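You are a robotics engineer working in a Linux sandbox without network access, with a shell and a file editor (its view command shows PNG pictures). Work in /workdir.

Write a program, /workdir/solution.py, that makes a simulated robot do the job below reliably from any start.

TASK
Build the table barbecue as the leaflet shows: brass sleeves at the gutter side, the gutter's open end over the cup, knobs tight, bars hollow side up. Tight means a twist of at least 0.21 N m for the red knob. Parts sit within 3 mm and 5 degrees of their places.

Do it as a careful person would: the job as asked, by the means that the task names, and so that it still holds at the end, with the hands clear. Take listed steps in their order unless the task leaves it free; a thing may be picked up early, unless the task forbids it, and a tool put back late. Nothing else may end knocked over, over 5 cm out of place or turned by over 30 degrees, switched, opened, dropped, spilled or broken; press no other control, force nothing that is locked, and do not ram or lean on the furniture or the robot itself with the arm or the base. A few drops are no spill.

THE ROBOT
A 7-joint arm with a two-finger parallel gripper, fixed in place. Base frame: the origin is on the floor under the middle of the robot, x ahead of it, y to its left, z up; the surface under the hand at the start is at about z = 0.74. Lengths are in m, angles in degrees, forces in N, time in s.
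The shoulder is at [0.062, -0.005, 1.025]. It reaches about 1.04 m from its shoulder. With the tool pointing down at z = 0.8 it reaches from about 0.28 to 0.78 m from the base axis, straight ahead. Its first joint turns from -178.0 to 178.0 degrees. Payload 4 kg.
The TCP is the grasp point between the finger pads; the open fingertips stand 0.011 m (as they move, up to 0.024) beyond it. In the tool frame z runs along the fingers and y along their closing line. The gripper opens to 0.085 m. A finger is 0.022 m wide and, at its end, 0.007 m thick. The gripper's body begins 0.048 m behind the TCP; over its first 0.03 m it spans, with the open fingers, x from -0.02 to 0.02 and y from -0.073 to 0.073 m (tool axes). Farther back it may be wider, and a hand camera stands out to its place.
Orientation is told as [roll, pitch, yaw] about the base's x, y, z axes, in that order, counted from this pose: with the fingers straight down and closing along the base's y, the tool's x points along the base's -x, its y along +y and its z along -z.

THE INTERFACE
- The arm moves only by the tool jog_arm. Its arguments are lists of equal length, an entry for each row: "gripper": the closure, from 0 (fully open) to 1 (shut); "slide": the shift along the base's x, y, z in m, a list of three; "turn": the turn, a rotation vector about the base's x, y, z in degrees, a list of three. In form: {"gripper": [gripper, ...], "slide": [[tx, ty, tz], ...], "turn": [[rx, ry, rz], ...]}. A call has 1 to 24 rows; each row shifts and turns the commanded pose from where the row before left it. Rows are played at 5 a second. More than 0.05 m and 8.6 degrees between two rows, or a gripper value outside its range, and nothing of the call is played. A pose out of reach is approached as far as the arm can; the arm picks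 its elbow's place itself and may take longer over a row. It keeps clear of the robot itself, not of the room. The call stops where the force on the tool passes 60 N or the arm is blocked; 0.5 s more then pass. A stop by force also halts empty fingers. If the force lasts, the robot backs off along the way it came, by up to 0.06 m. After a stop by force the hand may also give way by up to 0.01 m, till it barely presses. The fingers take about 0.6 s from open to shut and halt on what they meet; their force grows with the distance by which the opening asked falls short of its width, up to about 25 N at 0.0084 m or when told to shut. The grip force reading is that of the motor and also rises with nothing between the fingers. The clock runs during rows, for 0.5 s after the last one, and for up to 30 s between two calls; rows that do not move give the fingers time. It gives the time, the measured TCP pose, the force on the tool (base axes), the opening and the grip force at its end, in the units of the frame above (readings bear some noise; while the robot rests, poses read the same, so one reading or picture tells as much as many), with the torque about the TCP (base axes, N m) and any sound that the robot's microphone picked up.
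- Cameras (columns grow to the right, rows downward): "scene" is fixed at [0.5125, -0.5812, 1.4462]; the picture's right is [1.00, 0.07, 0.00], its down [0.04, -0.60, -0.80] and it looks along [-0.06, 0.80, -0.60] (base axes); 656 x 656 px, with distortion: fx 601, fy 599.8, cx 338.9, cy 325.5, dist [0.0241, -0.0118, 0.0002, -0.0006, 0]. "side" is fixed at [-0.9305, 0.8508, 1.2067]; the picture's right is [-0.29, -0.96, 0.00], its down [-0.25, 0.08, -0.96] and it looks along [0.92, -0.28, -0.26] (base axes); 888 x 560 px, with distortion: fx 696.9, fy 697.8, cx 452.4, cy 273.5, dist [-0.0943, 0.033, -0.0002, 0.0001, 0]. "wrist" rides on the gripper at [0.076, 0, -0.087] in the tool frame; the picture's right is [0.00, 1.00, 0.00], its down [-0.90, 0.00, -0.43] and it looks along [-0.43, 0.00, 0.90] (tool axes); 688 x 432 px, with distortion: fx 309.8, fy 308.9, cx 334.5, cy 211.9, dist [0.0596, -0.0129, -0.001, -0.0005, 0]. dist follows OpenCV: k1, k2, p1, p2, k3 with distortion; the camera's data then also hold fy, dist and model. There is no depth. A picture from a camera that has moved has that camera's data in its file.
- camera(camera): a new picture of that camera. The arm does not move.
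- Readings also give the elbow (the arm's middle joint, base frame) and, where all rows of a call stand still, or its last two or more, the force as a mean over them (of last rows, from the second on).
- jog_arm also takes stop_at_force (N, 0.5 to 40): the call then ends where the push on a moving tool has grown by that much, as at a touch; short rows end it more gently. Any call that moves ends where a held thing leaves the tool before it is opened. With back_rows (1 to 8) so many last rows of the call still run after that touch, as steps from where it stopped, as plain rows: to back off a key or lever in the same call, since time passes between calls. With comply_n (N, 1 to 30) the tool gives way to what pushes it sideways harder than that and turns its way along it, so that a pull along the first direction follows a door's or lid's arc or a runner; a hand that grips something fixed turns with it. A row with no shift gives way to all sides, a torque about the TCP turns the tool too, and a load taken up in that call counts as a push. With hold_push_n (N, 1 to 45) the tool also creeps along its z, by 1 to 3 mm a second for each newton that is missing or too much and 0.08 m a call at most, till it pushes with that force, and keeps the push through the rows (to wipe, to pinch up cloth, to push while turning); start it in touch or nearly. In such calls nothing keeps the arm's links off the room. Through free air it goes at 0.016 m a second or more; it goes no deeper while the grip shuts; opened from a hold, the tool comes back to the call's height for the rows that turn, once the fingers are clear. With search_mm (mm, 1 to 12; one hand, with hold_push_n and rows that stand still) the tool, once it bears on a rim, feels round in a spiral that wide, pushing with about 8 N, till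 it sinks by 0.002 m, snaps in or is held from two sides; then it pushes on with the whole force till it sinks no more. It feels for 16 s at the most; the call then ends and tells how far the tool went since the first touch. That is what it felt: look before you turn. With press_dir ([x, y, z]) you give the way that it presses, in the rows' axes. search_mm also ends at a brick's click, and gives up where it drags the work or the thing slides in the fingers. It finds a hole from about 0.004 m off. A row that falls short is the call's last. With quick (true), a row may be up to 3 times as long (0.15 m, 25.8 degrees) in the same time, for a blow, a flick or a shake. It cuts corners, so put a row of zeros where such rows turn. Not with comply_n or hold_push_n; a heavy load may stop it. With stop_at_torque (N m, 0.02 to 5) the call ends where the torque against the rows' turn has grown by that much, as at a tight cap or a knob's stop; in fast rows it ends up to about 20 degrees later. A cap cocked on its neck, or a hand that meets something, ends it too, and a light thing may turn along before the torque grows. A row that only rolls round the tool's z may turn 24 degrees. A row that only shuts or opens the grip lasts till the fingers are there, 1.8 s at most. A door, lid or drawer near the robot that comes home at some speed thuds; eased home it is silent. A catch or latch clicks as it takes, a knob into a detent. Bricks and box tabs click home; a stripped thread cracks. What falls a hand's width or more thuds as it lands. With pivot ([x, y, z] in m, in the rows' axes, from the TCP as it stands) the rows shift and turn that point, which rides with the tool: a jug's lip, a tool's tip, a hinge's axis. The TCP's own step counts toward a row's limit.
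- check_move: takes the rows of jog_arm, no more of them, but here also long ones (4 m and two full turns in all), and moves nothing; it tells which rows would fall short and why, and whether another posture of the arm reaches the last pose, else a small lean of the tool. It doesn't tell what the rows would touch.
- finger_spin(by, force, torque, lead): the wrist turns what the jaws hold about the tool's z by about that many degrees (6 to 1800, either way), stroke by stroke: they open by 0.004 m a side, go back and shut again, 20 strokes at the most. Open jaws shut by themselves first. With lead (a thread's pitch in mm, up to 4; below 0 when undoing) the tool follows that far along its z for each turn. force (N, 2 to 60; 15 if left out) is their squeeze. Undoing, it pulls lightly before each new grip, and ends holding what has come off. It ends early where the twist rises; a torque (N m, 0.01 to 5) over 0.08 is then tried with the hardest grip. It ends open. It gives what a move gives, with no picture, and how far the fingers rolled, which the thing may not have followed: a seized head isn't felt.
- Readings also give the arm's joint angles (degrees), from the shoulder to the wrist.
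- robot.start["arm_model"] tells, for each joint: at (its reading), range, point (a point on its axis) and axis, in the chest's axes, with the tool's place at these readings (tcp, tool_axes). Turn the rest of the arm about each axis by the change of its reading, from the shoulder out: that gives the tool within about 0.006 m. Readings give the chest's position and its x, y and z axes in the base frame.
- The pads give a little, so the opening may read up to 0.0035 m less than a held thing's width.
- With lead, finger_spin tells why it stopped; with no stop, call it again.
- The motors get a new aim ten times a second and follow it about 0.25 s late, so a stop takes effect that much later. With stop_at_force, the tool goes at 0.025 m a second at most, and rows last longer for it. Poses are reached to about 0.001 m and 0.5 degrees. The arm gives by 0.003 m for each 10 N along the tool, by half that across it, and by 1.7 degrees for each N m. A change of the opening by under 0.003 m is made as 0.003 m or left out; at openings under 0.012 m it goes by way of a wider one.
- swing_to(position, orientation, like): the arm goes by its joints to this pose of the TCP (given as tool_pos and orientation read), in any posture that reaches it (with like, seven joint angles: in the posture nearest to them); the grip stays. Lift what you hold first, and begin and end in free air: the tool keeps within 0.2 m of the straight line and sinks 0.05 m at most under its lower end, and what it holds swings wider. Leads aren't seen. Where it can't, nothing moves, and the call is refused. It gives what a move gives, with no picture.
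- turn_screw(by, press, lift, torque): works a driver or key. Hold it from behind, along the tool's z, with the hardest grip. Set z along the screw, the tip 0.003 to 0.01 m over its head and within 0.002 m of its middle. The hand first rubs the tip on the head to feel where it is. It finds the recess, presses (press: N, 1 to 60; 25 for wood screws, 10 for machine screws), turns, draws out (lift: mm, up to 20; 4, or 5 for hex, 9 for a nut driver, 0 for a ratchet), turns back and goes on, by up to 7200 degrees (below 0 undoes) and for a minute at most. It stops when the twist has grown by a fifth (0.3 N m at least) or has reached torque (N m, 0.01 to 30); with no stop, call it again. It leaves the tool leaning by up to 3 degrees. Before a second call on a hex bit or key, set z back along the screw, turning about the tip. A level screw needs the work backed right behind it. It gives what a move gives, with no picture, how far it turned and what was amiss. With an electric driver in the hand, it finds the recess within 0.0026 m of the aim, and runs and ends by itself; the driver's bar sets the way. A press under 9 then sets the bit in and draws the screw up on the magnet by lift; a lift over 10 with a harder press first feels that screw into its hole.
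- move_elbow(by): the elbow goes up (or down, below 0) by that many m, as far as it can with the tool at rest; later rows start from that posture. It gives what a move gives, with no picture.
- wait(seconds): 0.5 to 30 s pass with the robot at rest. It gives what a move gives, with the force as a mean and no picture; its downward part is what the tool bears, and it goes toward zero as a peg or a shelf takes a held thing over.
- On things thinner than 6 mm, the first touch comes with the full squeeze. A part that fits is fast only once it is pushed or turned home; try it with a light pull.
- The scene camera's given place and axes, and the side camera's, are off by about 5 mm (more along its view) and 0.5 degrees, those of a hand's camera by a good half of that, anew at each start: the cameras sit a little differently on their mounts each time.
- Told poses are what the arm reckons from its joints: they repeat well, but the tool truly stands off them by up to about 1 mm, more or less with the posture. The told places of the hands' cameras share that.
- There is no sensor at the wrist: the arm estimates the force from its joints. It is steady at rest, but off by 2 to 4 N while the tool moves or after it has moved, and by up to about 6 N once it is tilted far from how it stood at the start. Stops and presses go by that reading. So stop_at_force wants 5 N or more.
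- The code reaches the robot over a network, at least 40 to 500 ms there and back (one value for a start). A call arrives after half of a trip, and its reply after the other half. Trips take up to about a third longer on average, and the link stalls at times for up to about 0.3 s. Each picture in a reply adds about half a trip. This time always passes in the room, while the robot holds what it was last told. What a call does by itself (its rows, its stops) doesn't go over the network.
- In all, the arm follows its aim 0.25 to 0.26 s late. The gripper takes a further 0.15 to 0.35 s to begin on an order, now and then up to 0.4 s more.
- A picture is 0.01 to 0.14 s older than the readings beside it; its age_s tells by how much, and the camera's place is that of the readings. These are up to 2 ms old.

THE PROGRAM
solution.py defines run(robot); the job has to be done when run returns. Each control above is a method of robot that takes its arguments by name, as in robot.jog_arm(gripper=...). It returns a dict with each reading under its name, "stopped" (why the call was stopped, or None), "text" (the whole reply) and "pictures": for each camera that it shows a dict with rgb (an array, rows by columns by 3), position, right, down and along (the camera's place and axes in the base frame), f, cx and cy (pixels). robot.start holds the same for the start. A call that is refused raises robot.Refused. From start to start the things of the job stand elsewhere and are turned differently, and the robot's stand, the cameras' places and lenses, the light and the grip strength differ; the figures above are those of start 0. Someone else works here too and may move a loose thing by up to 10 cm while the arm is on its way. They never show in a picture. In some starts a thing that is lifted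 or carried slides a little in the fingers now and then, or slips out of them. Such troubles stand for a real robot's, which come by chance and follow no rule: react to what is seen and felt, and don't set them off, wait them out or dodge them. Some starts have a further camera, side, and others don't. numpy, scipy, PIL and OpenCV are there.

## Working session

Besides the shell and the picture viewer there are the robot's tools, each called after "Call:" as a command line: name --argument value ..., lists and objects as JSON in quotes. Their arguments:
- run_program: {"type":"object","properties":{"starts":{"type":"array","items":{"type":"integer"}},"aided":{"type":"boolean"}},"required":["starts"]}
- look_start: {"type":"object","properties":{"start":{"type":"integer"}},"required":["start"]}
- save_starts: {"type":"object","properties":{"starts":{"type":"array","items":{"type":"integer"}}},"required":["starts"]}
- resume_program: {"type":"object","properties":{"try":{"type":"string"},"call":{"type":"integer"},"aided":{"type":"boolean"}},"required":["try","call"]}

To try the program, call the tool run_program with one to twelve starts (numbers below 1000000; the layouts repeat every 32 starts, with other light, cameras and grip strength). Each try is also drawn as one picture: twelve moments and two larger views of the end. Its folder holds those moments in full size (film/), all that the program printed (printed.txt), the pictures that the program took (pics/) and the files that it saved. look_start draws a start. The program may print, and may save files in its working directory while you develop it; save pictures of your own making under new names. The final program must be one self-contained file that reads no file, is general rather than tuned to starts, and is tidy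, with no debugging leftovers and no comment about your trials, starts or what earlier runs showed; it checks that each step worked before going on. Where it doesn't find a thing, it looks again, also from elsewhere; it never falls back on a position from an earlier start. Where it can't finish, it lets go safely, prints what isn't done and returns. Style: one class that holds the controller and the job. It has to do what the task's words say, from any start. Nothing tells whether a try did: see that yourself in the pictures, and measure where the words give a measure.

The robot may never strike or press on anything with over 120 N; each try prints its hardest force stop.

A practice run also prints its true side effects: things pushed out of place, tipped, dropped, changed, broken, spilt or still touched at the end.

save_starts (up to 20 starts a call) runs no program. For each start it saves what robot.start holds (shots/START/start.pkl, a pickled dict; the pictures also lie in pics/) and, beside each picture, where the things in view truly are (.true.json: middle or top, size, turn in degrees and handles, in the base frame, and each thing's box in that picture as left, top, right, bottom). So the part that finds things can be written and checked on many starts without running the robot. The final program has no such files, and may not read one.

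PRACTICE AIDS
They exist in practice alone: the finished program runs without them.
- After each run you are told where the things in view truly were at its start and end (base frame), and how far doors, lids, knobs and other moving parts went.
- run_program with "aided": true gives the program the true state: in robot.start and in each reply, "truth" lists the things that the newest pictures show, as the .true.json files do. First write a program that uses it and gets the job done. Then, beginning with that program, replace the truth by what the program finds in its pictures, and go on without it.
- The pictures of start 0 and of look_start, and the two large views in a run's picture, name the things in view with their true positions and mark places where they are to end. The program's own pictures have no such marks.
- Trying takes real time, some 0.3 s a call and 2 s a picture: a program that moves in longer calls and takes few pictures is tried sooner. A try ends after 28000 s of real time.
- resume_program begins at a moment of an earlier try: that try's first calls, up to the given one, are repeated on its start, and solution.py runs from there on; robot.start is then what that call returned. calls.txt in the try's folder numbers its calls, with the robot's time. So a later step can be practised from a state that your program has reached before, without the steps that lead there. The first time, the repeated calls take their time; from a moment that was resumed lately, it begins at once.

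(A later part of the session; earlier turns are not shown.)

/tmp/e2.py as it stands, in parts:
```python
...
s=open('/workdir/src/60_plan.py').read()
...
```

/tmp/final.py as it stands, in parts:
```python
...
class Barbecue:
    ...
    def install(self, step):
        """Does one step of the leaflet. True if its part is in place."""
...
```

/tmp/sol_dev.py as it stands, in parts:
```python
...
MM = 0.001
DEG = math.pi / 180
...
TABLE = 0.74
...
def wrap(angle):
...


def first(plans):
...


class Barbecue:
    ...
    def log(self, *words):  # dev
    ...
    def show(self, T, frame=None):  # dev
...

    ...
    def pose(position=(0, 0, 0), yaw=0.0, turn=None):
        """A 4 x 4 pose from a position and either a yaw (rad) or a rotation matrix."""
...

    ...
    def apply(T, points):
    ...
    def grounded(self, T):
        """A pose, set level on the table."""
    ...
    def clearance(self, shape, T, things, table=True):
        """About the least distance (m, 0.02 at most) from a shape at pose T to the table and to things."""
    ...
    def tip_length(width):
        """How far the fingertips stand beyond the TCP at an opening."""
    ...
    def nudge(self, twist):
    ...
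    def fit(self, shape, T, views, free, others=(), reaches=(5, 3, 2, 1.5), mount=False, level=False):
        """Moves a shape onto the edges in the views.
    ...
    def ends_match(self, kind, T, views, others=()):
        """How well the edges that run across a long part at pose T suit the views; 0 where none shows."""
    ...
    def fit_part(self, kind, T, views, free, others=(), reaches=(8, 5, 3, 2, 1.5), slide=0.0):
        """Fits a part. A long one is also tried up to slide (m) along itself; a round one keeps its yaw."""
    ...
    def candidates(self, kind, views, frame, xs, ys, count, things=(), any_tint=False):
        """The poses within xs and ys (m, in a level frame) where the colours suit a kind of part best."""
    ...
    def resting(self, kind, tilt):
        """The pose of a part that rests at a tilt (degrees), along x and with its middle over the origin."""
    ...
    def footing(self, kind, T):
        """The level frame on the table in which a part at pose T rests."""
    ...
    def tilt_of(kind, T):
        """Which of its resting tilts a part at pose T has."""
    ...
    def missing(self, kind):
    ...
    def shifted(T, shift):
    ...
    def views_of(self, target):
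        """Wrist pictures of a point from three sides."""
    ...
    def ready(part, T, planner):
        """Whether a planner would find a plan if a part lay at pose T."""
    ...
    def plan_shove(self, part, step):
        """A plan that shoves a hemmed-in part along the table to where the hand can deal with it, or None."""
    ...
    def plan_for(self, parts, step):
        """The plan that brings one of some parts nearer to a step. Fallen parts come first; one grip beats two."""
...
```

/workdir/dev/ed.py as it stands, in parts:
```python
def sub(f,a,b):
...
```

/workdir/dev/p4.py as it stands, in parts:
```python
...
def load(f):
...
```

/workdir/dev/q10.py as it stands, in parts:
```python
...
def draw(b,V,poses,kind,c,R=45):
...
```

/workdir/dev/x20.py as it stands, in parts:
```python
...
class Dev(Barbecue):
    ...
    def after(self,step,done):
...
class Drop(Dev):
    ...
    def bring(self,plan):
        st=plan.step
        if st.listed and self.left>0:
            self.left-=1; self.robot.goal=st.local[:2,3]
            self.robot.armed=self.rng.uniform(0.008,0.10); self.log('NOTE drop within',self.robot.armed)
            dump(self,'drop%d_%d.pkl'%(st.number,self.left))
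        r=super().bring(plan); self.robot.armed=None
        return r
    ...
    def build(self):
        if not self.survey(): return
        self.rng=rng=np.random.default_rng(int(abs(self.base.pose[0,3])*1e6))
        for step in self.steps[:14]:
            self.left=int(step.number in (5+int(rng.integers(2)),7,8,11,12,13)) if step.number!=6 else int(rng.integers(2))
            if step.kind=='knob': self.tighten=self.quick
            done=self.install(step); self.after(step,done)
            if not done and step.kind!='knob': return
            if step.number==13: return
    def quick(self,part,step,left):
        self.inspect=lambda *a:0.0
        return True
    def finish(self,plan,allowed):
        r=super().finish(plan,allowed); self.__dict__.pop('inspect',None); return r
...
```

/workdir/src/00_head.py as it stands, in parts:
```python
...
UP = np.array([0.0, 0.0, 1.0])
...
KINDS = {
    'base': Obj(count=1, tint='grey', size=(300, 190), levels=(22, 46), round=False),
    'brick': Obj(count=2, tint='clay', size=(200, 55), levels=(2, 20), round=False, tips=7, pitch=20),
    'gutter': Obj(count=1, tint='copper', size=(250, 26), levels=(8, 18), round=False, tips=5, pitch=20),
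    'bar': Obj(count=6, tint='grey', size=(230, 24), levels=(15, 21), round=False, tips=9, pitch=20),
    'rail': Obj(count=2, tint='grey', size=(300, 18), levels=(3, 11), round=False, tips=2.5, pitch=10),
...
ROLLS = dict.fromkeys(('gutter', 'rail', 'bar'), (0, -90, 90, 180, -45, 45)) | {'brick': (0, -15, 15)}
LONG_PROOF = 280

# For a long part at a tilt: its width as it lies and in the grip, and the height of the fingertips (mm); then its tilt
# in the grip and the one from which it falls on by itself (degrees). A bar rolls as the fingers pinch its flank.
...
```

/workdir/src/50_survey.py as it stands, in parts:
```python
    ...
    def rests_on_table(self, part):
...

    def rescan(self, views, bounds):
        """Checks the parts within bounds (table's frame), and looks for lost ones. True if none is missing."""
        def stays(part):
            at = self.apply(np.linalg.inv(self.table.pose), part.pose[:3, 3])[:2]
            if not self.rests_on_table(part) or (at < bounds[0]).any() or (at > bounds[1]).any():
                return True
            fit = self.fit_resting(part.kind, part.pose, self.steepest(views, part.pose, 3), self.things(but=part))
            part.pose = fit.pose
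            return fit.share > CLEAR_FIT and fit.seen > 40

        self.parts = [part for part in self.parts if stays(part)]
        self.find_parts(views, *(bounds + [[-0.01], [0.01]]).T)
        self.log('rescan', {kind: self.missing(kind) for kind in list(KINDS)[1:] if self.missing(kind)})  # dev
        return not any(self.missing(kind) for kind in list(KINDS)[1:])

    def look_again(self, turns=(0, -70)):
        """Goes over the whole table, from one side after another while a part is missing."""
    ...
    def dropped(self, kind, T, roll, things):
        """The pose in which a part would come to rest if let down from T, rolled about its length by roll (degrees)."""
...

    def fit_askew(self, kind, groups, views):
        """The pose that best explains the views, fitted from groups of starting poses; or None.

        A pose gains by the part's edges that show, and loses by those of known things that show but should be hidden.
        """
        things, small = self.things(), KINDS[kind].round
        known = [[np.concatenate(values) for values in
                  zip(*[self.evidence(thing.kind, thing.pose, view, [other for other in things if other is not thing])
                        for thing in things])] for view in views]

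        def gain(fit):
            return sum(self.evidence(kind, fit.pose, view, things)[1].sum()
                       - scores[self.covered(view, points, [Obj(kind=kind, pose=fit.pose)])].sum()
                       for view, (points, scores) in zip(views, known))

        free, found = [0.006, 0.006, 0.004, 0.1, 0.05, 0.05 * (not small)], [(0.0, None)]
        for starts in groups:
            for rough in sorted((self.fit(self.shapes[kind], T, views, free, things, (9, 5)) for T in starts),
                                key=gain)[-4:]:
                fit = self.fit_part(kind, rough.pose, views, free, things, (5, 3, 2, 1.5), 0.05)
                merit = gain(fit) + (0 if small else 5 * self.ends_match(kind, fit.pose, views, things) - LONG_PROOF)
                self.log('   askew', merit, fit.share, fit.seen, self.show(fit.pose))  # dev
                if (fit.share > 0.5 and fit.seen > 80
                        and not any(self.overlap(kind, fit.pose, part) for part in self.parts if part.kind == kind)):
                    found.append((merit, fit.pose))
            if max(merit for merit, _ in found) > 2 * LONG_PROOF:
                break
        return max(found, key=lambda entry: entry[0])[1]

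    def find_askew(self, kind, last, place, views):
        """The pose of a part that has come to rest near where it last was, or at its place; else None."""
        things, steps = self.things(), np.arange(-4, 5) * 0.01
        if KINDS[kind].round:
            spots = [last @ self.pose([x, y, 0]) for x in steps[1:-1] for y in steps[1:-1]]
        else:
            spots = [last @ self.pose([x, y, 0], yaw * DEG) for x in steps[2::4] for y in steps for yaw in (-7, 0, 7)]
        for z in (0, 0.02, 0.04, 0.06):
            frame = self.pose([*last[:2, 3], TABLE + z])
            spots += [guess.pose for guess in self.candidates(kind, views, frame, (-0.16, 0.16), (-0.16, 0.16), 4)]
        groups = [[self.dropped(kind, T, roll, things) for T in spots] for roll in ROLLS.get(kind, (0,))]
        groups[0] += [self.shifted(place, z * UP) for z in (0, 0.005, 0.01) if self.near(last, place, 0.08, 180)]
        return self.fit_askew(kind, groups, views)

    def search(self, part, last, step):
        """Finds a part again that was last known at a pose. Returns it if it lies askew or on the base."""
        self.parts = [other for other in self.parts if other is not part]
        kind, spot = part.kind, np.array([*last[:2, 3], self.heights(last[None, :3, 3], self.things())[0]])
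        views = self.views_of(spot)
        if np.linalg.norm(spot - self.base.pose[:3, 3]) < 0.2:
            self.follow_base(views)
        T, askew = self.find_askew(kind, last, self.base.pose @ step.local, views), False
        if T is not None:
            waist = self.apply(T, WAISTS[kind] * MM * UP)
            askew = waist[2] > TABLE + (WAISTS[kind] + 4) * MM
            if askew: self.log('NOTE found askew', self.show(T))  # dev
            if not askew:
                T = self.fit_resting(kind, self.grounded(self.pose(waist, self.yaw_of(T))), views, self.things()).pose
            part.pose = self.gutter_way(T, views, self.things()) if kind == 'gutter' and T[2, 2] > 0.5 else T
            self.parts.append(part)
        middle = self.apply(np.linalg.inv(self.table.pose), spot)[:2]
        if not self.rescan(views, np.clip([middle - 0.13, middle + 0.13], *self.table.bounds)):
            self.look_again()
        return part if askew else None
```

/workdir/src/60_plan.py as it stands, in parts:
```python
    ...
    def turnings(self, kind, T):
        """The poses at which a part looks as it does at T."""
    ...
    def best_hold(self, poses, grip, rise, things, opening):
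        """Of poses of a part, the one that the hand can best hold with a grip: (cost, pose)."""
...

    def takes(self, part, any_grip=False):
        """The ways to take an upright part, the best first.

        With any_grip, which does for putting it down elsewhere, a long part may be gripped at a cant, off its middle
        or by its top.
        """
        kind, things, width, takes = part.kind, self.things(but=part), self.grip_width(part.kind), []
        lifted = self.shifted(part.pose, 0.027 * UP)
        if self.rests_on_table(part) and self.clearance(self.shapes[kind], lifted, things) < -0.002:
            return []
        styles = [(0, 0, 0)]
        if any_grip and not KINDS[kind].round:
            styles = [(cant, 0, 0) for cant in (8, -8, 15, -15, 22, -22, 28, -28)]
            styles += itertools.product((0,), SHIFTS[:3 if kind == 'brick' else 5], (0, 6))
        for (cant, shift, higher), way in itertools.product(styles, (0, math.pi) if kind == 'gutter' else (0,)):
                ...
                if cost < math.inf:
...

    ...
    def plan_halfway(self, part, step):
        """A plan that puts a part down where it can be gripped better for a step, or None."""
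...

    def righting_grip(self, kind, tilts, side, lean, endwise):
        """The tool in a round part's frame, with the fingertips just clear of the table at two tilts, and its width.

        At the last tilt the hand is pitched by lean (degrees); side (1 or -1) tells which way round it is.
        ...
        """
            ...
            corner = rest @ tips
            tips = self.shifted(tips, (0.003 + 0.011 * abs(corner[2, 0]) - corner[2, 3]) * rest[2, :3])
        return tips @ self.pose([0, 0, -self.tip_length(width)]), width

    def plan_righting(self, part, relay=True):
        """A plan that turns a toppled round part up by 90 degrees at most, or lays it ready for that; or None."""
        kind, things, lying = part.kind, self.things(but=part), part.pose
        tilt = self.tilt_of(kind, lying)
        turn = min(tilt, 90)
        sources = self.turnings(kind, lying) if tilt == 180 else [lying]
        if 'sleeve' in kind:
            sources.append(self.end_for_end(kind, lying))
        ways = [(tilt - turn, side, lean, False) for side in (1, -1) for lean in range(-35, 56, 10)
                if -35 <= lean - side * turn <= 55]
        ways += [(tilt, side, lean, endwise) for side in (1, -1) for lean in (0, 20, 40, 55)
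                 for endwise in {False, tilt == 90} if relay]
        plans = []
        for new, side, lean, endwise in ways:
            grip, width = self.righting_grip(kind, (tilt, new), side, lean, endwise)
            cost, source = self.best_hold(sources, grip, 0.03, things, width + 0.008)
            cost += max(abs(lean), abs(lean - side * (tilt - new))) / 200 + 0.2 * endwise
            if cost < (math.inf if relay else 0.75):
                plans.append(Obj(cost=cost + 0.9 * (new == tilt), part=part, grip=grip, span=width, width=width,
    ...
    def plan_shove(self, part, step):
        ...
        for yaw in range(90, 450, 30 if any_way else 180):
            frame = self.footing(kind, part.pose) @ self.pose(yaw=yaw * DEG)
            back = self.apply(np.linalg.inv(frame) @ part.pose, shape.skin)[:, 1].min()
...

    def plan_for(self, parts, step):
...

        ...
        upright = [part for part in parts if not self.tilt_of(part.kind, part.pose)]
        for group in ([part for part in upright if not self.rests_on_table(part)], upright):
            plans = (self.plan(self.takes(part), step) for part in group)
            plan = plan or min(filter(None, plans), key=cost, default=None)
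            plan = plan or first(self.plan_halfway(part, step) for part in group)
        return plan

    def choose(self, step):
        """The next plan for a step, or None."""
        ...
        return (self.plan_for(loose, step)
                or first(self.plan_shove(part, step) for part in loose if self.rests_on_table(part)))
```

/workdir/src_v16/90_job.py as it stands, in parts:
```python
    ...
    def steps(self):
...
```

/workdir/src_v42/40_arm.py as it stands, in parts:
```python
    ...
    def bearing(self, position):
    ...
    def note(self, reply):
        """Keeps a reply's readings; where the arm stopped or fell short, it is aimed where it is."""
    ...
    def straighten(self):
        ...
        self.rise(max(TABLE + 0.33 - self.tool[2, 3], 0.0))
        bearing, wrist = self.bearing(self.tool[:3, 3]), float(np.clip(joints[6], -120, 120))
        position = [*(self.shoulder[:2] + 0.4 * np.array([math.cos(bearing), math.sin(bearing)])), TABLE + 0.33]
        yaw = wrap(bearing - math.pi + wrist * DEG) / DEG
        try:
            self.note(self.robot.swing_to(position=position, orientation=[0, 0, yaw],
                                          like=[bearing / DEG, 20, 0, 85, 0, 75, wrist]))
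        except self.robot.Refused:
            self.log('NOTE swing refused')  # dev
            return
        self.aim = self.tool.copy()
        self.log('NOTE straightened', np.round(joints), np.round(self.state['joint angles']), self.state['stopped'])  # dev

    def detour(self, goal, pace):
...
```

```bash
cd /workdir/dev && cp -r ../src ../src_v45 && python - <<'E'
from ed import sub
sub('50_survey.py',"""    def fit_askew(self, kind, groups, views):
        \"\"\"The pose that best explains the views, fitted from groups of starting poses; or None.
""","""    def fit_askew(self, kind, groups, views, tipping=(0.1, 0.05)):
        \"\"\"The pose that best explains the views, fitted from groups of starting poses; or None.
""")
sub('50_survey.py',"free, found = [0.006, 0.006, 0.004, 0.1, 0.05, 0.05 * (not small)], [(0.0, None)]","free, found = [0.006, 0.006, 0.004, *tipping, 0.05 * (not small)], [(0.0, None)]")
sub('50_survey.py',"""        for z in (0, 0.02, 0.04, 0.06):
            frame = self.pose([*last[:2, 3], TABLE + z])
            spots += [guess.pose for guess in self.candidates(kind, views, frame, (-0.16, 0.16), (-0.16, 0.16), 4)]
        groups =""","""        spots += self.spots_near(kind, last, views)
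        groups =""")
sub('50_survey.py',"""    def find_askew(self, kind, last, place, views):""","""    def spots_near(self, kind, last, views, any_tint=False):
        \"\"\"Level poses near where a part last was, at which the colours suit it on the table or over it.\"\"\"
        frames, area = [self.pose([*last[:2, 3], TABLE + z]) for z in (0, 0.02, 0.04, 0.06)], [(-0.16, 0.16)] * 2
        return [guess.pose for frame in frames
                for guess in self.candidates(kind, views, frame, *area, 4, any_tint=any_tint)]

    def find_leaning(self, kind, last, views):
        \"\"\"The pose of a round part that leans or lies on something near where it last was, or None.\"\"\"
        things, spots = self.things(), self.spots_near(kind, last, views)
        groups = [[self.dropped(kind, T @ self.pose(yaw=yaw * DEG), tilt, things)
                   for T in spots for yaw in range(0, 360, 45 if tilt % 180 else 360)] for tilt in range(0, 181, 45)]
        return self.fit_askew(kind, groups, views, (0.25, 0.25))

    def find_askew(self, kind, last, place, views):""")
E
cat > q11.py <<'E'
from q10 import *
CASES=[('045_start146','state12',(663,665,667),'knob',(-213,-64,70)),('045_start156','state12',(856,858,860),'knob',(-168,-78,118)),
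('045_start151','state5',(203,205,207),'brass sleeve',(-170,-81,118)),('045_start135','state7',(377,379,381),'black sleeve',(135,80,127)),
('045_start130','state10',(535,537,539),'knob',(-135,79,127))]
ims=[]
for i in map(int,sys.argv[1:]):
    d,st,ns,kind,last=CASES[i]
    b=load('/workdir/runs/%s/%s.pkl'%(d,st))
    if st=='state12' and i==1: b.parts=[p for p in b.parts if not(p.place and p.place.number==13)]
    if i==2: b.parts=[p for p in b.parts if not(p.place and p.place.number==5)]
    if i==4: b.parts=[p for p in b.parts if not(p.place and p.place.number==11)]
    V=views_of(b,d,ns); L=b.base.pose@b.pose(np.array(last)*MM)
    out=[]; b.log=lambda *a:out.append(a)
    print(d,[(b.apply(np.linalg.inv(b.base.pose),T[:3,3])/MM).round().astype(int).tolist() for T in b.spots_near(kind,L,V)])
    t=time.time(); T=b.find_leaning(kind,L,V); print('%.1fs'%(time.time()-t),None if T is None else (b.show(T),np.degrees(np.arccos(T[2,2]))))
    for a in sorted(out,key=lambda a:-a[1])[:5]: print('   %.0f %.2f %d %s'%a[1:])
    if T is not None:
        draw(b,V,[T],kind,b.apply(np.linalg.inv(b.base.pose),T[:3,3])); ims.append(np.array(Image.open('/tmp/a.png')))
if ims: Image.fromarray(np.vstack(ims)).save('/tmp/a.png')
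E
python q11.py 0 1 2 3 4
```

```text
045_start146 []
0.4s None
045_start156 [[-244, -72, 0], [-244, -72, 20], [-244, -72, 40], [-249, -74, 60], [-122, 99, 60]]
14.5s ('[-234.4 -72.5 38.3 | -179.83 38.08 0.54]', np.float64(141.92421241112018))
   137 0.70 581 [-234.4 -72.5 38.3 | -179.83 38.08 0.54]
   137 0.70 581 [-234.4 -72.5 38.3 | -179.83 38.08 0.54]
   137 0.70 581 [-234.4 -72.5 38.3 | -179.83 38.08 0.54]
   78 0.63 434 [-252.5 -72.6 15.8 | 0.22 39.11 0.47]
   78 0.63 434 [-252.5 -72.6 15.8 | 0.22 39.11 0.47]
045_start151 [[-209, -89, 0], [-209, -85, 20], [-209, -82, 40], [-223, -89, 40], [-209, -78, 60], [-94, -221, 60], [-225, -83, 60]]
15.6s ('[-200.8 -86.6 21.0 | 3.27 53.89 -179.06]', np.float64(53.95572950486194))
   145 0.76 347 [-200.8 -86.6 21.0 | 3.27 53.89 -179.06]
   145 0.76 347 [-200.8 -86.6 21.0 | 2.65 53.89 -179.85]
   144 0.76 347 [-200.8 -86.6 21.0 | 2.28 53.90 179.63]
   126 0.71 293 [-218.6 -85.6 34.2 | -177.34 53.63 -179.94]
   126 0.71 293 [-218.6 -85.6 34.2 | -177.58 53.64 179.74]
045_start135 [[136, -133, 0], [-2, -6, 0], [168, 189, 0], [19, -6, 0], [137, -122, 20], [3, -1, 20], [28, -1, 20], [56, -1, 20], [140, -112, 40], [9, 4, 40], [-11, 3, 40], [34, 4, 40], [142, -103, 60], [18, 10, 60], [133, 281, 60], [39, 10, 60]]
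25.6s ('[147.1 188.3 7.6 | -115.38 86.21 -112.42]', np.float64(91.62408117033374))
   27 0.58 183 [147.1 188.3 7.6 | -115.38 86.21 -112.42]
   27 0.58 186 [147.0 188.2 8.0 | -129.90 86.15 -126.65]
   26 0.57 180 [147.1 188.2 7.9 | 179.30 87.55 -177.50]
   25 0.75 111 [169.9 211.7 11.2 | 175.84 61.94 88.48]
   21 0.49 214 [179.1 189.9 6.9 | 1.02 88.47 -176.14]
045_start130 [[-177, 34, 0], [-189, 29, 20]]
8.2s None
   -29 0.24 328 [-188.0 38.5 27.0 | -3.06 38.46 -89.61]
   -30 0.28 415 [-176.1 29.4 41.5 | -176.74 85.88 1.51]
   -31 0.20 249 [-180.8 27.7 24.9 | -21.36 -4.30 46.32]
   -31 0.26 319 [-172.2 30.1 31.2 | 2.62 68.80 179.89]
   -31 0.23 371 [-177.9 30.3 44.3 | 172.69 22.53 2.44]
```

```bash
cd /workdir/dev && python - <<'E'
from ed import sub
sub('50_survey.py',"""    def spots_near(self, kind, last, views, any_tint=False):
        \"\"\"Level poses near where a part last was, at which the colours suit it on the table or over it.\"\"\"
        frames, area = [self.pose([*last[:2, 3], TABLE + z]) for z in (0, 0.02, 0.04, 0.06)], [(-0.16, 0.16)] * 2
        return [guess.pose for frame in frames
                for guess in self.candidates(kind, views, frame, *area, 4, any_tint=any_tint)]

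    def find_leaning(self, kind, last, views):
        \"\"\"The pose of a round part that leans or lies on something near where it last was, or None.\"\"\"
        things, spots = self.things(), self.spots_near(kind, last, views)
        groups = [[self.dropped(kind, T @ self.pose(yaw=yaw * DEG), tilt, things)
                   for T in spots for yaw in range(0, 360, 45 if tilt % 180 else 360)] for tilt in range(0, 181, 45)]
        return self.fit_askew(kind, groups, views, (0.25, 0.25))
""","""    def spots_near(self, kind, last, views, heights=(0, 0.02, 0.04, 0.06), **options):
        \"\"\"Level poses near where a part last was, at which the colours suit it at heights over the table.\"\"\"
        return [guess.pose for z in heights
                for guess in self.candidates(kind, views, self.pose([*last[:2, 3], TABLE + z]), (-0.16, 0.16),
                                             (-0.16, 0.16), 4, **options)]

    def find_leaning(self, kind, last, views):
        \"\"\"The pose of a round part that leans, lies or hangs on something near where it last was; or None.\"\"\"
        things, turns = self.things(), [self.pose(yaw=yaw * DEG) for yaw in range(0, 360, 45)]
        spots = self.spots_near(kind, last, views) + self.spots_near(kind, last, views, (0,), things=things, any_tint=True)
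        spots = {tuple(np.round(T[:2, 3] / 0.01)): T for T in spots}.values()
        groups = [[self.dropped(kind, T @ turn, tilt, things) for T in spots for turn in turns[:8 if tilt % 180 else 1]]
                  for tilt in range(0, 181, 45)]
        groups.append([self.shifted(last, -z * UP) @ turn @ self.nudge([0, 0, 0, 0, 0.35, 0])
                       for z in (0.015, 0.025) for turn in turns])
        T = self.fit_askew(kind, groups, views, (0.25, 0.25), LEANING_PROOF)
        if T is None or self.clearance(self.shapes[kind], T, [self.leaflet]) < -0.004:
            return None
        return T @ self.pose(yaw=math.atan2(-T[2, 1], -T[2, 0]))
""")
sub('50_survey.py',"def fit_askew(self, kind, groups, views, tipping=(0.1, 0.05)):","def fit_askew(self, kind, groups, views, tipping, proof):")
sub('50_survey.py',"merit = gain(fit) + (0 if small else 5 * self.ends_match(kind, fit.pose, views, things) - LONG_PROOF)","merit = gain(fit) - proof + (0 if small else 5 * self.ends_match(kind, fit.pose, views, things))")
sub('50_survey.py',"        return self.fit_askew(kind, groups, views)\n","        return self.fit_askew(kind, groups, views, (0.1, 0.05), 0 if KINDS[kind].round else LONG_PROOF)\n")
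sub('00_head.py',"LONG_PROOF = 280\n","LONG_PROOF = 280\nLEANING_PROOF = 35\n")
E
python q11.py 0 1 2 3 4
```

```text
045_start146 []
17.0s None
   -29 0.33 225 [-112.1 -113.7 71.5 | -29.94 -15.10 49.94]
   -35 0.34 190 [-108.2 -116.0 59.7 | 8.99 25.39 177.38]
   -37 0.37 394 [-118.9 -100.2 78.7 | 2.24 76.80 -88.59]
   -37 0.34 394 [-116.8 -116.0 61.2 | -10.08 20.75 2.92]
   -37 0.33 409 [-119.2 -99.8 76.3 | -2.55 70.01 -90.64]
045_start156 [[-244, -72, 0], [-244, -72, 20], [-244, -72, 40], [-249, -74, 60], [-122, 99, 60]]
20.9s ('[-234.4 -72.5 38.3 | 180.00 38.08 0.26]', np.float64(141.92421241112018))
   102 0.70 581 [-234.4 -72.5 38.3 | -179.83 38.08 0.54]
   43 0.63 434 [-252.5 -72.6 15.8 | 0.22 39.11 0.47]
   35 0.53 438 [-234.2 -72.0 19.6 | -1.27 39.87 -179.30]
   6 0.49 558 [-238.3 -72.4 42.9 | 179.79 21.72 -0.23]
   -9 0.41 427 [-236.3 -76.0 17.0 | -8.81 32.32 136.09]
045_start151 [[-209, -89, 0], [-209, -85, 20], [-209, -82, 40], [-223, -89, 40], [-209, -78, 60], [-94, -221, 60], [-225, -83, 60]]
22.1s ('[-200.8 -86.6 21.0 | -0.00 53.96 176.90]', np.float64(53.95572950486195))
   110 0.76 347 [-200.8 -86.6 21.0 | 3.27 53.89 -179.06]
   110 0.76 348 [-200.9 -86.7 20.9 | -36.49 42.19 129.03]
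   109 0.76 347 [-200.8 -86.6 21.0 | 2.28 53.90 179.63]
   91 0.71 293 [-218.6 -85.6 34.2 | -177.58 53.64 179.74]
   91 0.71 293 [-218.6 -85.6 34.2 | -177.46 53.63 179.90]
045_start135 [[136, -133, 0], [-2, -6, 0], [168, 189, 0], [19, -6, 0], [137, -122, 20], [3, -1, 20], [28, -1, 20], [56, -1, 20], [140, -112, 40], [9, 4, 40], [-11, 3, 40], [34, 4, 40], [142, -103, 60], [18, 10, 60], [133, 281, 60], [39, 10, 60]]
30.3s ('[134.7 80.2 103.9 | 0.00 25.59 33.50]', np.float64(25.59336857959911))
   80 0.69 383 [134.7 80.2 103.9 | 5.07 25.12 45.31]
   80 0.69 383 [134.6 80.2 103.9 | 5.05 25.16 45.23]
   78 0.68 383 [134.7 80.3 103.8 | -13.77 21.39 -0.37]
   76 0.67 383 [134.8 80.3 103.5 | -13.45 20.67 -0.52]
   -8 0.58 183 [147.1 188.3 7.6 | -115.38 86.21 -112.42]
045_start130 [[-177, 34, 0], [-189, 29, 20]]
15.6s None
   -51 0.22 215 [-163.1 97.0 -4.9 | 6.50 -8.25 45.73]
   -53 0.29 277 [-150.6 51.0 -1.2 | -5.68 89.42 173.44]
   -63 0.23 261 [-157.9 42.7 6.4 | 14.14 49.23 137.80]
   -64 0.24 328 [-188.0 38.5 27.0 | -3.06 38.46 -89.61]
   -64 0.23 302 [-166.9 39.5 13.8 | -0.89 89.42 74.47]
```

```bash
cd /workdir/dev && python - <<'E'
from ed import sub
sub('50_survey.py',"""        spots = self.spots_near(kind, last, views) + self.spots_near(kind, last, views, (0,), things=things, any_tint=True)
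""","""        spots = self.spots_near(kind, last, views) + self.spots_near(kind, last, views, (0,), things=things)
""")
E
python q11.py 0 4
```

```text
045_start146 []
2.7s None
   -117 0.12 270 [-209.6 -65.0 44.8 | 3.63 1.67 -46.81]
   -118 0.14 241 [-209.1 -64.9 34.9 | 6.88 1.43 -46.97]
   -143 0.10 411 [-208.6 -64.9 52.4 | -8.69 29.76 88.74]
   -157 0.08 398 [-211.8 -62.1 43.4 | -11.15 14.76 45.22]
045_start130 [[-177, 34, 0], [-189, 29, 20]]
10.5s None
   -64 0.24 328 [-188.0 38.5 27.0 | -3.06 38.46 -89.61]
   -65 0.28 415 [-176.1 29.4 41.5 | -176.74 85.88 1.51]
   -66 0.20 249 [-180.8 27.7 24.9 | -21.36 -4.30 46.32]
   -66 0.26 319 [-172.2 30.1 31.2 | 2.62 68.80 179.89]
   -66 0.23 371 [-177.9 30.3 44.3 | 172.69 22.53 2.44]
```

```bash
cd /workdir/dev && cat > q12.py <<'E'
from q10 import *
b=load('/workdir/runs/045_start146/state12.pkl'); V=views_of(b,'045_start146',(663,665,667)); L=b.base.pose@b.pose(np.array((-213,-64,70))*MM)
print([(b.apply(np.linalg.inv(b.base.pose),T[:3,3])/MM).round().astype(int).tolist() for T in b.spots_near('knob',L,V,(0,),things=b.things(),any_tint=True)])
F=[]
for tilt in (90,135,180):
  for yaw in range(0,360,45):
    for name in ('drop','table'):
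        T=b.base.pose@b.pose([-.19,-.005,0],yaw*np.pi/180)
        T=b.dropped('knob',T,tilt,b.things()) if name=='drop' else T@b.resting('knob',tilt)
        f=b.fit(b.shapes['knob'],T,V,[.006,.006,.004,.25,.25,0],b.things(),(9,5)); f=b.fit_part('knob',f.pose,V,[.006,.006,.004,.25,.25,0],b.things(),(5,3,2,1.5))
        F.append((f.share,f.seen,name,tilt,yaw,b.show(f.pose),np.degrees(np.arccos(f.pose[2,2])),f.pose))
F.sort(key=lambda f:-f[0])
for f in F[:8]: print(f[:-1])
draw(b,V,[F[0][-1]],'knob',[-.19,-.003,.014])
E
python q12.py
```

```text
[[-185, -2, 0], [-339, -57, 0], [-167, -77, 0], [-121, -116, 0]]
(np.float64(0.5580211376769766), 387, 'table', 180, 225, '[-187.9 -4.5 21.3 | -178.16 -11.08 44.75]', np.float64(168.7721403826524))
(np.float64(0.5580211376769763), 387, 'drop', 180, 225, '[-187.9 -4.5 21.3 | -178.16 -11.08 44.75]', np.float64(168.77214038265262))
(np.float64(0.5551363366493323), 387, 'table', 180, 315, '[-187.8 -4.4 21.0 | 168.65 -1.91 135.12]', np.float64(168.4919263715973))
(np.float64(0.5551363366493322), 387, 'drop', 180, 315, '[-187.8 -4.4 21.0 | 168.65 -1.91 135.12]', np.float64(168.49192637159746))
(np.float64(0.5487996385687909), 388, 'drop', 180, 45, '[-187.7 -4.4 20.9 | 178.02 11.10 -135.24]', np.float64(168.72453062330007))
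(np.float64(0.5487996385687909), 388, 'table', 180, 45, '[-187.7 -4.4 20.9 | 178.02 11.10 -135.24]', np.float64(168.72453062330032))
(np.float64(0.548271460301104), 386, 'drop', 180, 135, '[-187.8 -4.5 21.2 | -168.39 1.87 -44.88]', np.float64(168.2425179603287))
(np.float64(0.5482714603011039), 386, 'table', 180, 135, '[-187.8 -4.5 21.2 | -168.39 1.87 -44.88]', np.float64(168.2425179603286))
```

```bash
cd /workdir/dev && python - <<'E'
from ed import sub
sub('50_survey.py',"""        spots = self.spots_near(kind, last, views) + self.spots_near(kind, last, views, (0,), things=things)
        spots = {tuple(np.round(T[:2, 3] / 0.01)): T for T in spots}.values()
        groups = [[self.dropped(kind, T @ turn, tilt, things) for T in spots for turn in turns[:8 if tilt % 180 else 1]]
                  for tilt in range(0, 181, 45)]
""","""        spots = [*{tuple(np.round(T[:2, 3] / 0.01)): (T, things) for T in self.spots_near(kind, last, views)}.values()]
        spots += [(T, []) for T in self.spots_near(kind, last, views, (0,), things=things, any_tint=True)]
        groups = [[self.dropped(kind, T @ turn, tilt, under) for T, under in spots
                   for turn in (turns if tilt % 180 else turns[:1])] for tilt in range(0, 181, 45)]
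""")
sub('50_survey.py',"""            self.look_again()
        return part if askew else None
""","""            self.look_again()
        T = self.find_leaning(kind, last, views) if KINDS[kind].round and self.missing(kind) else None
        if T is not None:
            self.log('NOTE found leaning', self.show(T))  # dev
            part.pose = T
            self.parts.append(part)
        return part if askew else None
""")
sub('50_survey.py',"""    def rescan(self, views, bounds):""","""    def touches_table(self, part):
        \"\"\"Whether a part rests on the table or, if it is round, leans with its foot on it.\"\"\"
        lowest = self.apply(part.pose, self.shapes[part.kind].skin)[:, 2].min()
        return self.rests_on_table(part) or KINDS[part.kind].round and lowest < TABLE + 0.003

    def rescan(self, views, bounds):""")
sub('60_plan.py',"""    def takes(self, part, any_grip=False):""","""    def roofed(self, part):
        \"\"\"Whether a part on the table lies under something, so that it cannot be lifted.\"\"\"
        lifted = self.shifted(part.pose, 0.027 * UP)
        return self.touches_table(part) and self.clearance(self.shapes[part.kind], lifted, self.things(but=part)) < -0.002

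    def takes(self, part, any_grip=False):""")
sub('60_plan.py',"""        lifted = self.shifted(part.pose, 0.027 * UP)
        if self.rests_on_table(part) and self.clearance(self.shapes[kind], lifted, things) < -0.002:
            return []
""","""        if self.roofed(part):
            return []
""")
sub('60_plan.py',"""    def righting_grip(self, kind, tilts, side, lean, endwise):
        \"\"\"The tool in a round part's frame, with the fingertips just clear of the table at two tilts, and its width.
""","""    def righting_grip(self, kind, tilts, side, lean, endwise, height):
        \"\"\"The tool in a round part's frame, with the fingertips height (m) over its foot at two tilts, and its width.
""")
sub('60_plan.py',"(0.003 + 0.011 * abs(corner[2, 0]) - corner[2, 3])","(height + 0.011 * abs(corner[2, 0]) - corner[2, 3])")
sub('60_plan.py',"""        kind, things, lying = part.kind, self.things(but=part), part.pose
        tilt = self.tilt_of(kind, lying)
        turn = min(tilt, 90)
        sources = self.turnings(kind, lying) if tilt == 180 else [lying]
""","""        if self.roofed(part):
            return None
        kind, things, lying, askew = part.kind, self.things(but=part), part.pose, not self.rests_on_table(part)
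        tilt = math.degrees(math.atan2(-lying[2, 0], lying[2, 2])) if askew else self.tilt_of(kind, lying)
        sources, up = self.turnings(kind, lying) if tilt == 180 else [lying], 90 * (tilt > 90)
""")
sub('60_plan.py',"""        ways = [(tilt - turn, side, lean, False) for side in (1, -1) for lean in range(-35, 56, 10)
                if -35 <= lean - side * turn <= 55]
        ways += [(tilt, side, lean, endwise) for side in (1, -1) for lean in (0, 20, 40, 55)
                 for endwise in {False, tilt == 90} if relay]
        plans = []
        for new, side, lean, endwise in ways:
            grip, width = self.righting_grip(kind, (tilt, new), side, lean, endwise)
            cost, source = self.best_hold(sources, grip, 0.03, things, width + 0.008)
            cost += max(abs(lean), abs(lean - side * (tilt - new))) / 200 + 0.2 * endwise
""","""        ways = [(up, side, lean, False) for side in (1, -1) for lean in range(-35, 56, 10)
                if -35 <= lean - side * (tilt - up) <= 55]
        ways += [(90 if askew else tilt, side, lean, endwise) for side in (1, -1) for lean in (0, 20, 40, 55)
                 for endwise in {False, tilt == 90} if relay]
        plans = []
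        for (new, side, lean, endwise), height in itertools.product(ways, (3, 6, 9, 11) if askew else (3,)):
            grip, width = self.righting_grip(kind, (tilt, new), side, lean, endwise, height * MM)
            cost, source = self.best_hold(sources, grip, 0.03, things, width + 0.008)
            cost += max(abs(lean), abs(lean - side * (tilt - new))) / 200 + 0.2 * endwise + (height - 3) / 20
""")
sub('60_plan.py',"frame = self.footing(kind, part.pose) @ self.pose(yaw=yaw * DEG)","frame = self.grounded(self.footing(kind, part.pose)) @ self.pose(yaw=yaw * DEG)")
sub('60_plan.py',"""        for group in ([part for part in upright if not self.rests_on_table(part)], upright):
            plans = (self.plan(self.takes(part), step) for part in group)
            plan = plan or min(filter(None, plans), key=cost, default=None)
            plan = plan or first(self.plan_halfway(part, step) for part in group)
""","""        for resting in (False, True):
            group = [part for part in upright if self.rests_on_table(part) == resting]
            plans = (self.plan(self.takes(part), step) for part in group)
            plan = plan or min(filter(None, plans), key=cost, default=None)
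            plan = plan or first(self.plan_halfway(part, step) for part in group)
            plan = plan or first(righting(part) for part in group if not resting)
""")
sub('60_plan.py',"for part in loose if self.rests_on_table(part)))","for part in loose if self.touches_table(part)))")
sub('40_arm.py',"""        bearing, wrist = self.bearing(self.tool[:3, 3]), float(np.clip(joints[6], -120, 120))
        position = [*(self.shoulder[:2] + 0.4 * np.array([math.cos(bearing), math.sin(bearing)])), TABLE + 0.33]
        yaw = wrap(bearing - math.pi + wrist * DEG) / DEG
        try:
            self.note(self.robot.swing_to(position=position, orientation=[0, 0, yaw],
                                          like=[bearing / DEG, 20, 0, 85, 0, 75, wrist]))
        except self.robot.Refused:
            self.log('NOTE swing refused')  # dev
            return
        self.aim = self.tool.copy()
        self.log('NOTE straightened', np.round(joints), np.round(self.state['joint angles']), self.state['stopped'])  # dev
""","""        bearing, wrists = self.bearing(self.tool[:3, 3]), (float(np.clip(joints[6], -120, 120)), 0.0)
        for out, height, wrist in itertools.product((0.4, 0.55), (0.33, 0.45), wrists):
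            position = [*(self.shoulder[:2] + out * np.array([math.cos(bearing), math.sin(bearing)])), TABLE + height]
            yaw = wrap(bearing - math.pi + wrist * DEG) / DEG
            try:
                self.note(self.robot.swing_to(position=position, orientation=[0, 0, yaw],
                                              like=[bearing / DEG, 20, 0, 85, 0, 75, wrist]))
            except self.robot.Refused as error:  # dev
                self.log('NOTE swing refused', error)  # dev
                continue  # dev
            except self.robot.Refused:
                continue
            self.aim = self.tool.copy()
            self.log('NOTE straightened', np.round(joints), np.round(self.state['joint angles']), self.state['stopped'])  # dev
            return
""")
E
cat >> q11.py <<'E'
E
python - <<'E'
s=open('q11.py').read()
s=s.replace("    if T is not None:\n","""    if T is not None:
        b.log=lambda *a:None
        part=S.Obj(kind=kind,pose=T,place=None); b.parts=[p for p in b.parts if p.kind!=kind or p.place]+[part]
        step=b.steps[{0:12,1:12,2:4,3:7}[i]]
        for _ in range(5):
            t=time.time(); q=b.choose(step)
            print('  plan %.1fs'%(time.time()-t), q and (round(q.cost,2), 'push' if q.grip is None else ('grip',getattr(q,'pitch',0), getattr(q,'tilt',None),q.step.listed,b.show(q.part.pose@q.way_round@q.grip@b.pose([0,0,b.tip_length(q.width)]))), q.width))
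            if not q: break
            if q.grip is None: q.part.pose=q.end
            elif q.step.listed: break
            else: q.part.pose=b.base.pose@q.goal
            print('     ->',b.show(q.part.pose))
        part.pose=T; b.parts=b.parts[:-1]
""")
open('q11.py','w').write(s)
E
python q11.py 0 1 > /tmp/o1 & python q11.py 2 3 > /tmp/o2; wait; cat /tmp/o1 /tmp/o2 | cut -c1-200
```

```text
045_start146 []
16.5s None
   5 0.52 375 [-186.8 -3.7 18.3 | 179.93 11.08 -134.89]
   -10 0.57 154 [-177.1 -0.2 3.8 | 15.68 16.47 -93.97]
   -17 0.45 280 [-170.3 2.0 10.0 | 14.24 59.00 -132.23]
   -18 0.44 322 [-180.4 -13.8 8.6 | -3.27 60.03 91.75]
   -21 0.43 348 [-187.6 -1.0 -5.3 | 14.22 3.70 45.66]
045_start156 [[-244, -72, 0], [-244, -72, 20], [-244, -72, 40], [-249, -74, 60], [-122, 99, 60]]
21.0s ('[-234.4 -72.5 38.3 | 180.00 38.08 0.26]', np.float64(141.92421241112018))
   102 0.70 581 [-234.4 -72.5 38.3 | -179.83 38.08 0.54]
   43 0.63 434 [-252.5 -72.6 15.8 | 0.22 39.11 0.47]
   35 0.53 438 [-234.2 -72.0 19.6 | -1.27 39.87 -179.30]
   6 0.49 558 [-238.3 -72.4 42.9 | 179.79 21.72 -0.23]
   -9 0.41 427 [-236.3 -76.0 17.0 | -8.81 32.32 136.09]
  plan 0.2s (np.float64(0.95), ('grip', 35, 90, False, '[-247.9 -72.6 27.1 | 180.00 16.92 -179.74]'), 0.028)
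     -> [-363.8 -191.1 13.6 | 141.43 90.00 0.00]
  plan 0.2s (0.35, ('grip', 55, 0, False, '[-373.2 -198.6 9.3 | 180.00 35.00 -141.43]'), 0.028)
     -> [-375.0 -200.0 0.0 | 0.00 0.00 68.57]
  plan 0.2s (0.0, ('grip', (10, 0, 0, 0), None, True, '[-375.9 -198.9 5.9 | 180.00 -10.00 128.57]'), 0.028)
045_start151 [[-209, -89, 0], [-209, -85, 20], [-209, -82, 40], [-223, -89, 40], [-209, -78, 60], [-94, -221, 60], [-225, -83, 60]]
22.9s ('[-200.8 -86.6 21.0 | -0.00 53.96 176.90]', np.float64(53.95572950486195))
   110 0.76 347 [-200.8 -86.6 21.0 | 3.27 53.89 -179.06]
   110 0.76 348 [-200.9 -86.7 20.9 | -36.49 42.19 129.03]
   109 0.76 347 [-200.8 -86.6 21.0 | 2.28 53.90 179.63]
   91 0.71 293 [-218.6 -85.6 34.2 | -177.58 53.64 179.74]
   91 0.71 293 [-218.6 -85.6 34.2 | -177.46 53.63 179.90]
  plan 0.3s (np.float64(1.96), ('grip', (45, 0, 0, 0), None, True, '[-213.4 -86.0 23.8 | 180.00 8.96 176.90]'), 0.021)
045_start135 [[136, -133, 0], [-2, -6, 0], [168, 189, 0], [19, -6, 0], [137, -122, 20], [3, -1, 20], [28, -1, 20], [56, -1, 20], [140, -112, 40], [9, 4, 40], [-11, 3, 40], [34, 4, 40], [142, -103, 60]
31.4s ('[134.7 80.2 103.9 | 0.00 25.59 33.50]', np.float64(25.59336857959911))
   80 0.69 383 [134.7 80.2 103.9 | 5.07 25.12 45.31]
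   80 0.69 383 [134.6 80.2 103.9 | 5.05 25.16 45.23]
   78 0.68 383 [134.7 80.3 103.8 | -13.77 21.39 -0.37]
   76 0.67 383 [134.8 80.3 103.5 | -13.45 20.67 -0.52]
   -8 0.58 183 [147.1 188.3 7.6 | -115.38 86.21 -112.42]
  plan 0.1s (np.float64(0.89), ('grip', (45, 0, 0, 0), None, True, '[139.9 91.6 117.4 | -154.67 -29.01 77.94]'), 0.021)<sys>:0: UserWarning: Gimbal lock detected. Setting third angle to zero since it is not possible to uniquely determine all angles.
```

```bash
cd /workdir/dev && python - <<'E'
from ed import sub
sub('50_survey.py',"""        if T is None or self.clearance(self.shapes[kind], T, [self.leaflet]) < -0.004:
            return None
        return T @ self.pose(yaw=math.atan2(-T[2, 1], -T[2, 0]))
""","""        if T is None or self.clearance(self.shapes[kind], T, [self.leaflet], table=False) < -0.004:
            return None
        sunk = max(-self.clearance(self.shapes[kind], T, []), 0.0)
        return self.shifted(T, sunk * UP) @ self.pose(yaw=math.atan2(-T[2, 1], -T[2, 0]))
""")
sub('60_plan.py',"""        lifted = self.shifted(part.pose, 0.027 * UP)
        return self.touches_table(part) and self.clearance(self.shapes[part.kind], lifted, self.things(but=part)) < -0.002
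""","""        shape, lifted = self.shapes[part.kind], self.shifted(part.pose, 0.027 * UP)
        return self.touches_table(part) and self.clearance(shape, lifted, self.things(but=part)) < -0.002
""")
s=open('x20.py').read()
a=s.index('        for step in self.steps[:14]:'); b=s.index('    def quick')
s=s[:a]+'''        self.tighten=self.quick
        for n in (rng.choice([5,7]),11,13):
            step=self.steps[n-1]; self.left=1
            if n==13: step=self.steps[12]
            done=self.install(step); self.after(step,done)
            if self.state['time']>650: break
        self.steps=[]
'''+s[b:]
s=s.replace("self.rng.uniform(0.008,0.10)","self.rng.uniform(0.03,0.11)")
open('x21.py','w').write(s)
E
python q11.py 0 2>&1 | cut -c1-200; cd ..; python dev/final.py -l; python dev/mk.py dev/x21.py
```

```text
045_start146 []
16.3s ('[-186.8 -3.7 23.9 | -180.00 11.08 -134.50]', np.float64(168.92459684723948))
   5 0.52 375 [-186.8 -3.7 18.3 | 179.93 11.08 -134.89]
   -10 0.57 154 [-177.1 -0.2 3.8 | 15.68 16.47 -93.97]
   -17 0.45 280 [-170.3 2.0 10.0 | 14.24 59.00 -132.23]
   -18 0.44 322 [-180.4 -13.8 8.6 | -3.27 60.03 91.75]
   -21 0.43 348 [-187.6 -1.0 -5.3 | 14.22 3.70 45.66]
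  plan 15.5s None
unused attrs {None}
1962 lines 0 long
```

```bash
cd /workdir/dev && cat > q13.py <<'E'
from q10 import *
b=load('/workdir/runs/045_start146/state12.pkl')
T=b.base.pose@b.pose(np.array([-186.8,-3.7,23.9])*MM,turn=S.Rot.from_euler('xyz',[180,11.08,-134.5],degrees=True).as_matrix())
part=S.Obj(kind='knob',pose=T,place=None); b.parts=[p for p in b.parts if p.kind!='knob' or p.place]+[part]
print(b.touches_table(part),b.roofed(part),b.rests_on_table(part))
pd=b.plan_drag
def spy(part,frame,way,end):
    r=pd(part,frame,way,end); print('drag',b.show(frame),way,r and r.cost, r and b.ready(part,end,lambda:b.plan_for([part],b.steps[12]))); return r
b.plan_drag=spy
print(b.plan_shove(part,b.steps[12]) is not None)
print([b.show(p.pose) for p in b.parts if p.kind=='bar'])
E
python q13.py 2>&1 | cut -c1-250
```

```text
True True False
drag [-183.9 -0.7 0.0 | 0.00 0.00 135.50] 0.05 None None
drag [-183.9 -0.7 0.0 | 0.00 0.00 165.50] 0.05 None None
drag [-183.9 -0.7 0.0 | 0.00 0.00 -164.50] 0.05 None None
drag [-183.9 -0.7 0.0 | 0.00 0.00 -164.50] 0.09 None None
drag [-183.9 -0.7 0.0 | 0.00 0.00 -164.50] 0.13 None None
drag [-183.9 -0.7 0.0 | 0.00 0.00 -164.50] 0.17 None None
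drag [-183.9 -0.7 0.0 | 0.00 0.00 -14.50] 0.05 None None
drag [-183.9 -0.7 0.0 | 0.00 0.00 -14.50] 0.09 None None
drag [-183.9 -0.7 0.0 | 0.00 0.00 -14.50] 0.13 None None
drag [-183.9 -0.7 0.0 | 0.00 0.00 -14.50] 0.17 None None
drag [-183.9 -0.7 0.0 | 0.00 0.00 15.50] 0.05 None None
drag [-183.9 -0.7 0.0 | 0.00 0.00 15.50] 0.09 None None
drag [-183.9 -0.7 0.0 | 0.00 0.00 15.50] 0.13 None None
drag [-183.9 -0.7 0.0 | 0.00 0.00 15.50] 0.17 None None
drag [-183.9 -0.7 0.0 | 0.00 0.00 45.50] 0.05 None None
drag [-183.9 -0.7 0.0 | 0.00 0.00 45.50] 0.09 None None
drag [-183.9 -0.7 0.0 | 0.00 0.00 45.50] 0.13 None None
drag [-183.9 -0.7 0.0 | 0.00 0.00 45.50] 0.17 None None
drag [-183.9 -0.7 0.0 | 0.00 0.00 75.50] 0.05 None None
drag [-183.9 -0.7 0.0 | 0.00 0.00 75.50] 0.09 None None
drag [-183.9 -0.7 0.0 | 0.00 0.00 75.50] 0.13 None None
drag [-183.9 -0.7 0.0 | 0.00 0.00 75.50] 0.17 None None
drag [-183.9 -0.7 0.0 | 0.00 0.00 105.50] 0.05 None None
drag [-183.9 -0.7 0.0 | 0.00 0.00 105.50] 0.09 None None
False
['[-424.6 -161.5 -0.0 | -0.00 0.00 96.97]', '[-519.8 -144.1 -0.0 | 0.00 -0.00 69.01]', '[-369.0 -129.5 -0.0 | -0.00 -0.00 89.23]', '[-270.1 -174.7 -0.0 | 0.00 0.00 89.86]', '[-225.1 -167.6 -0.0 | -0.00 -0.00 89.70]', '[-313.6 -157.6 -0.0 | -0.00 -0.0
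```

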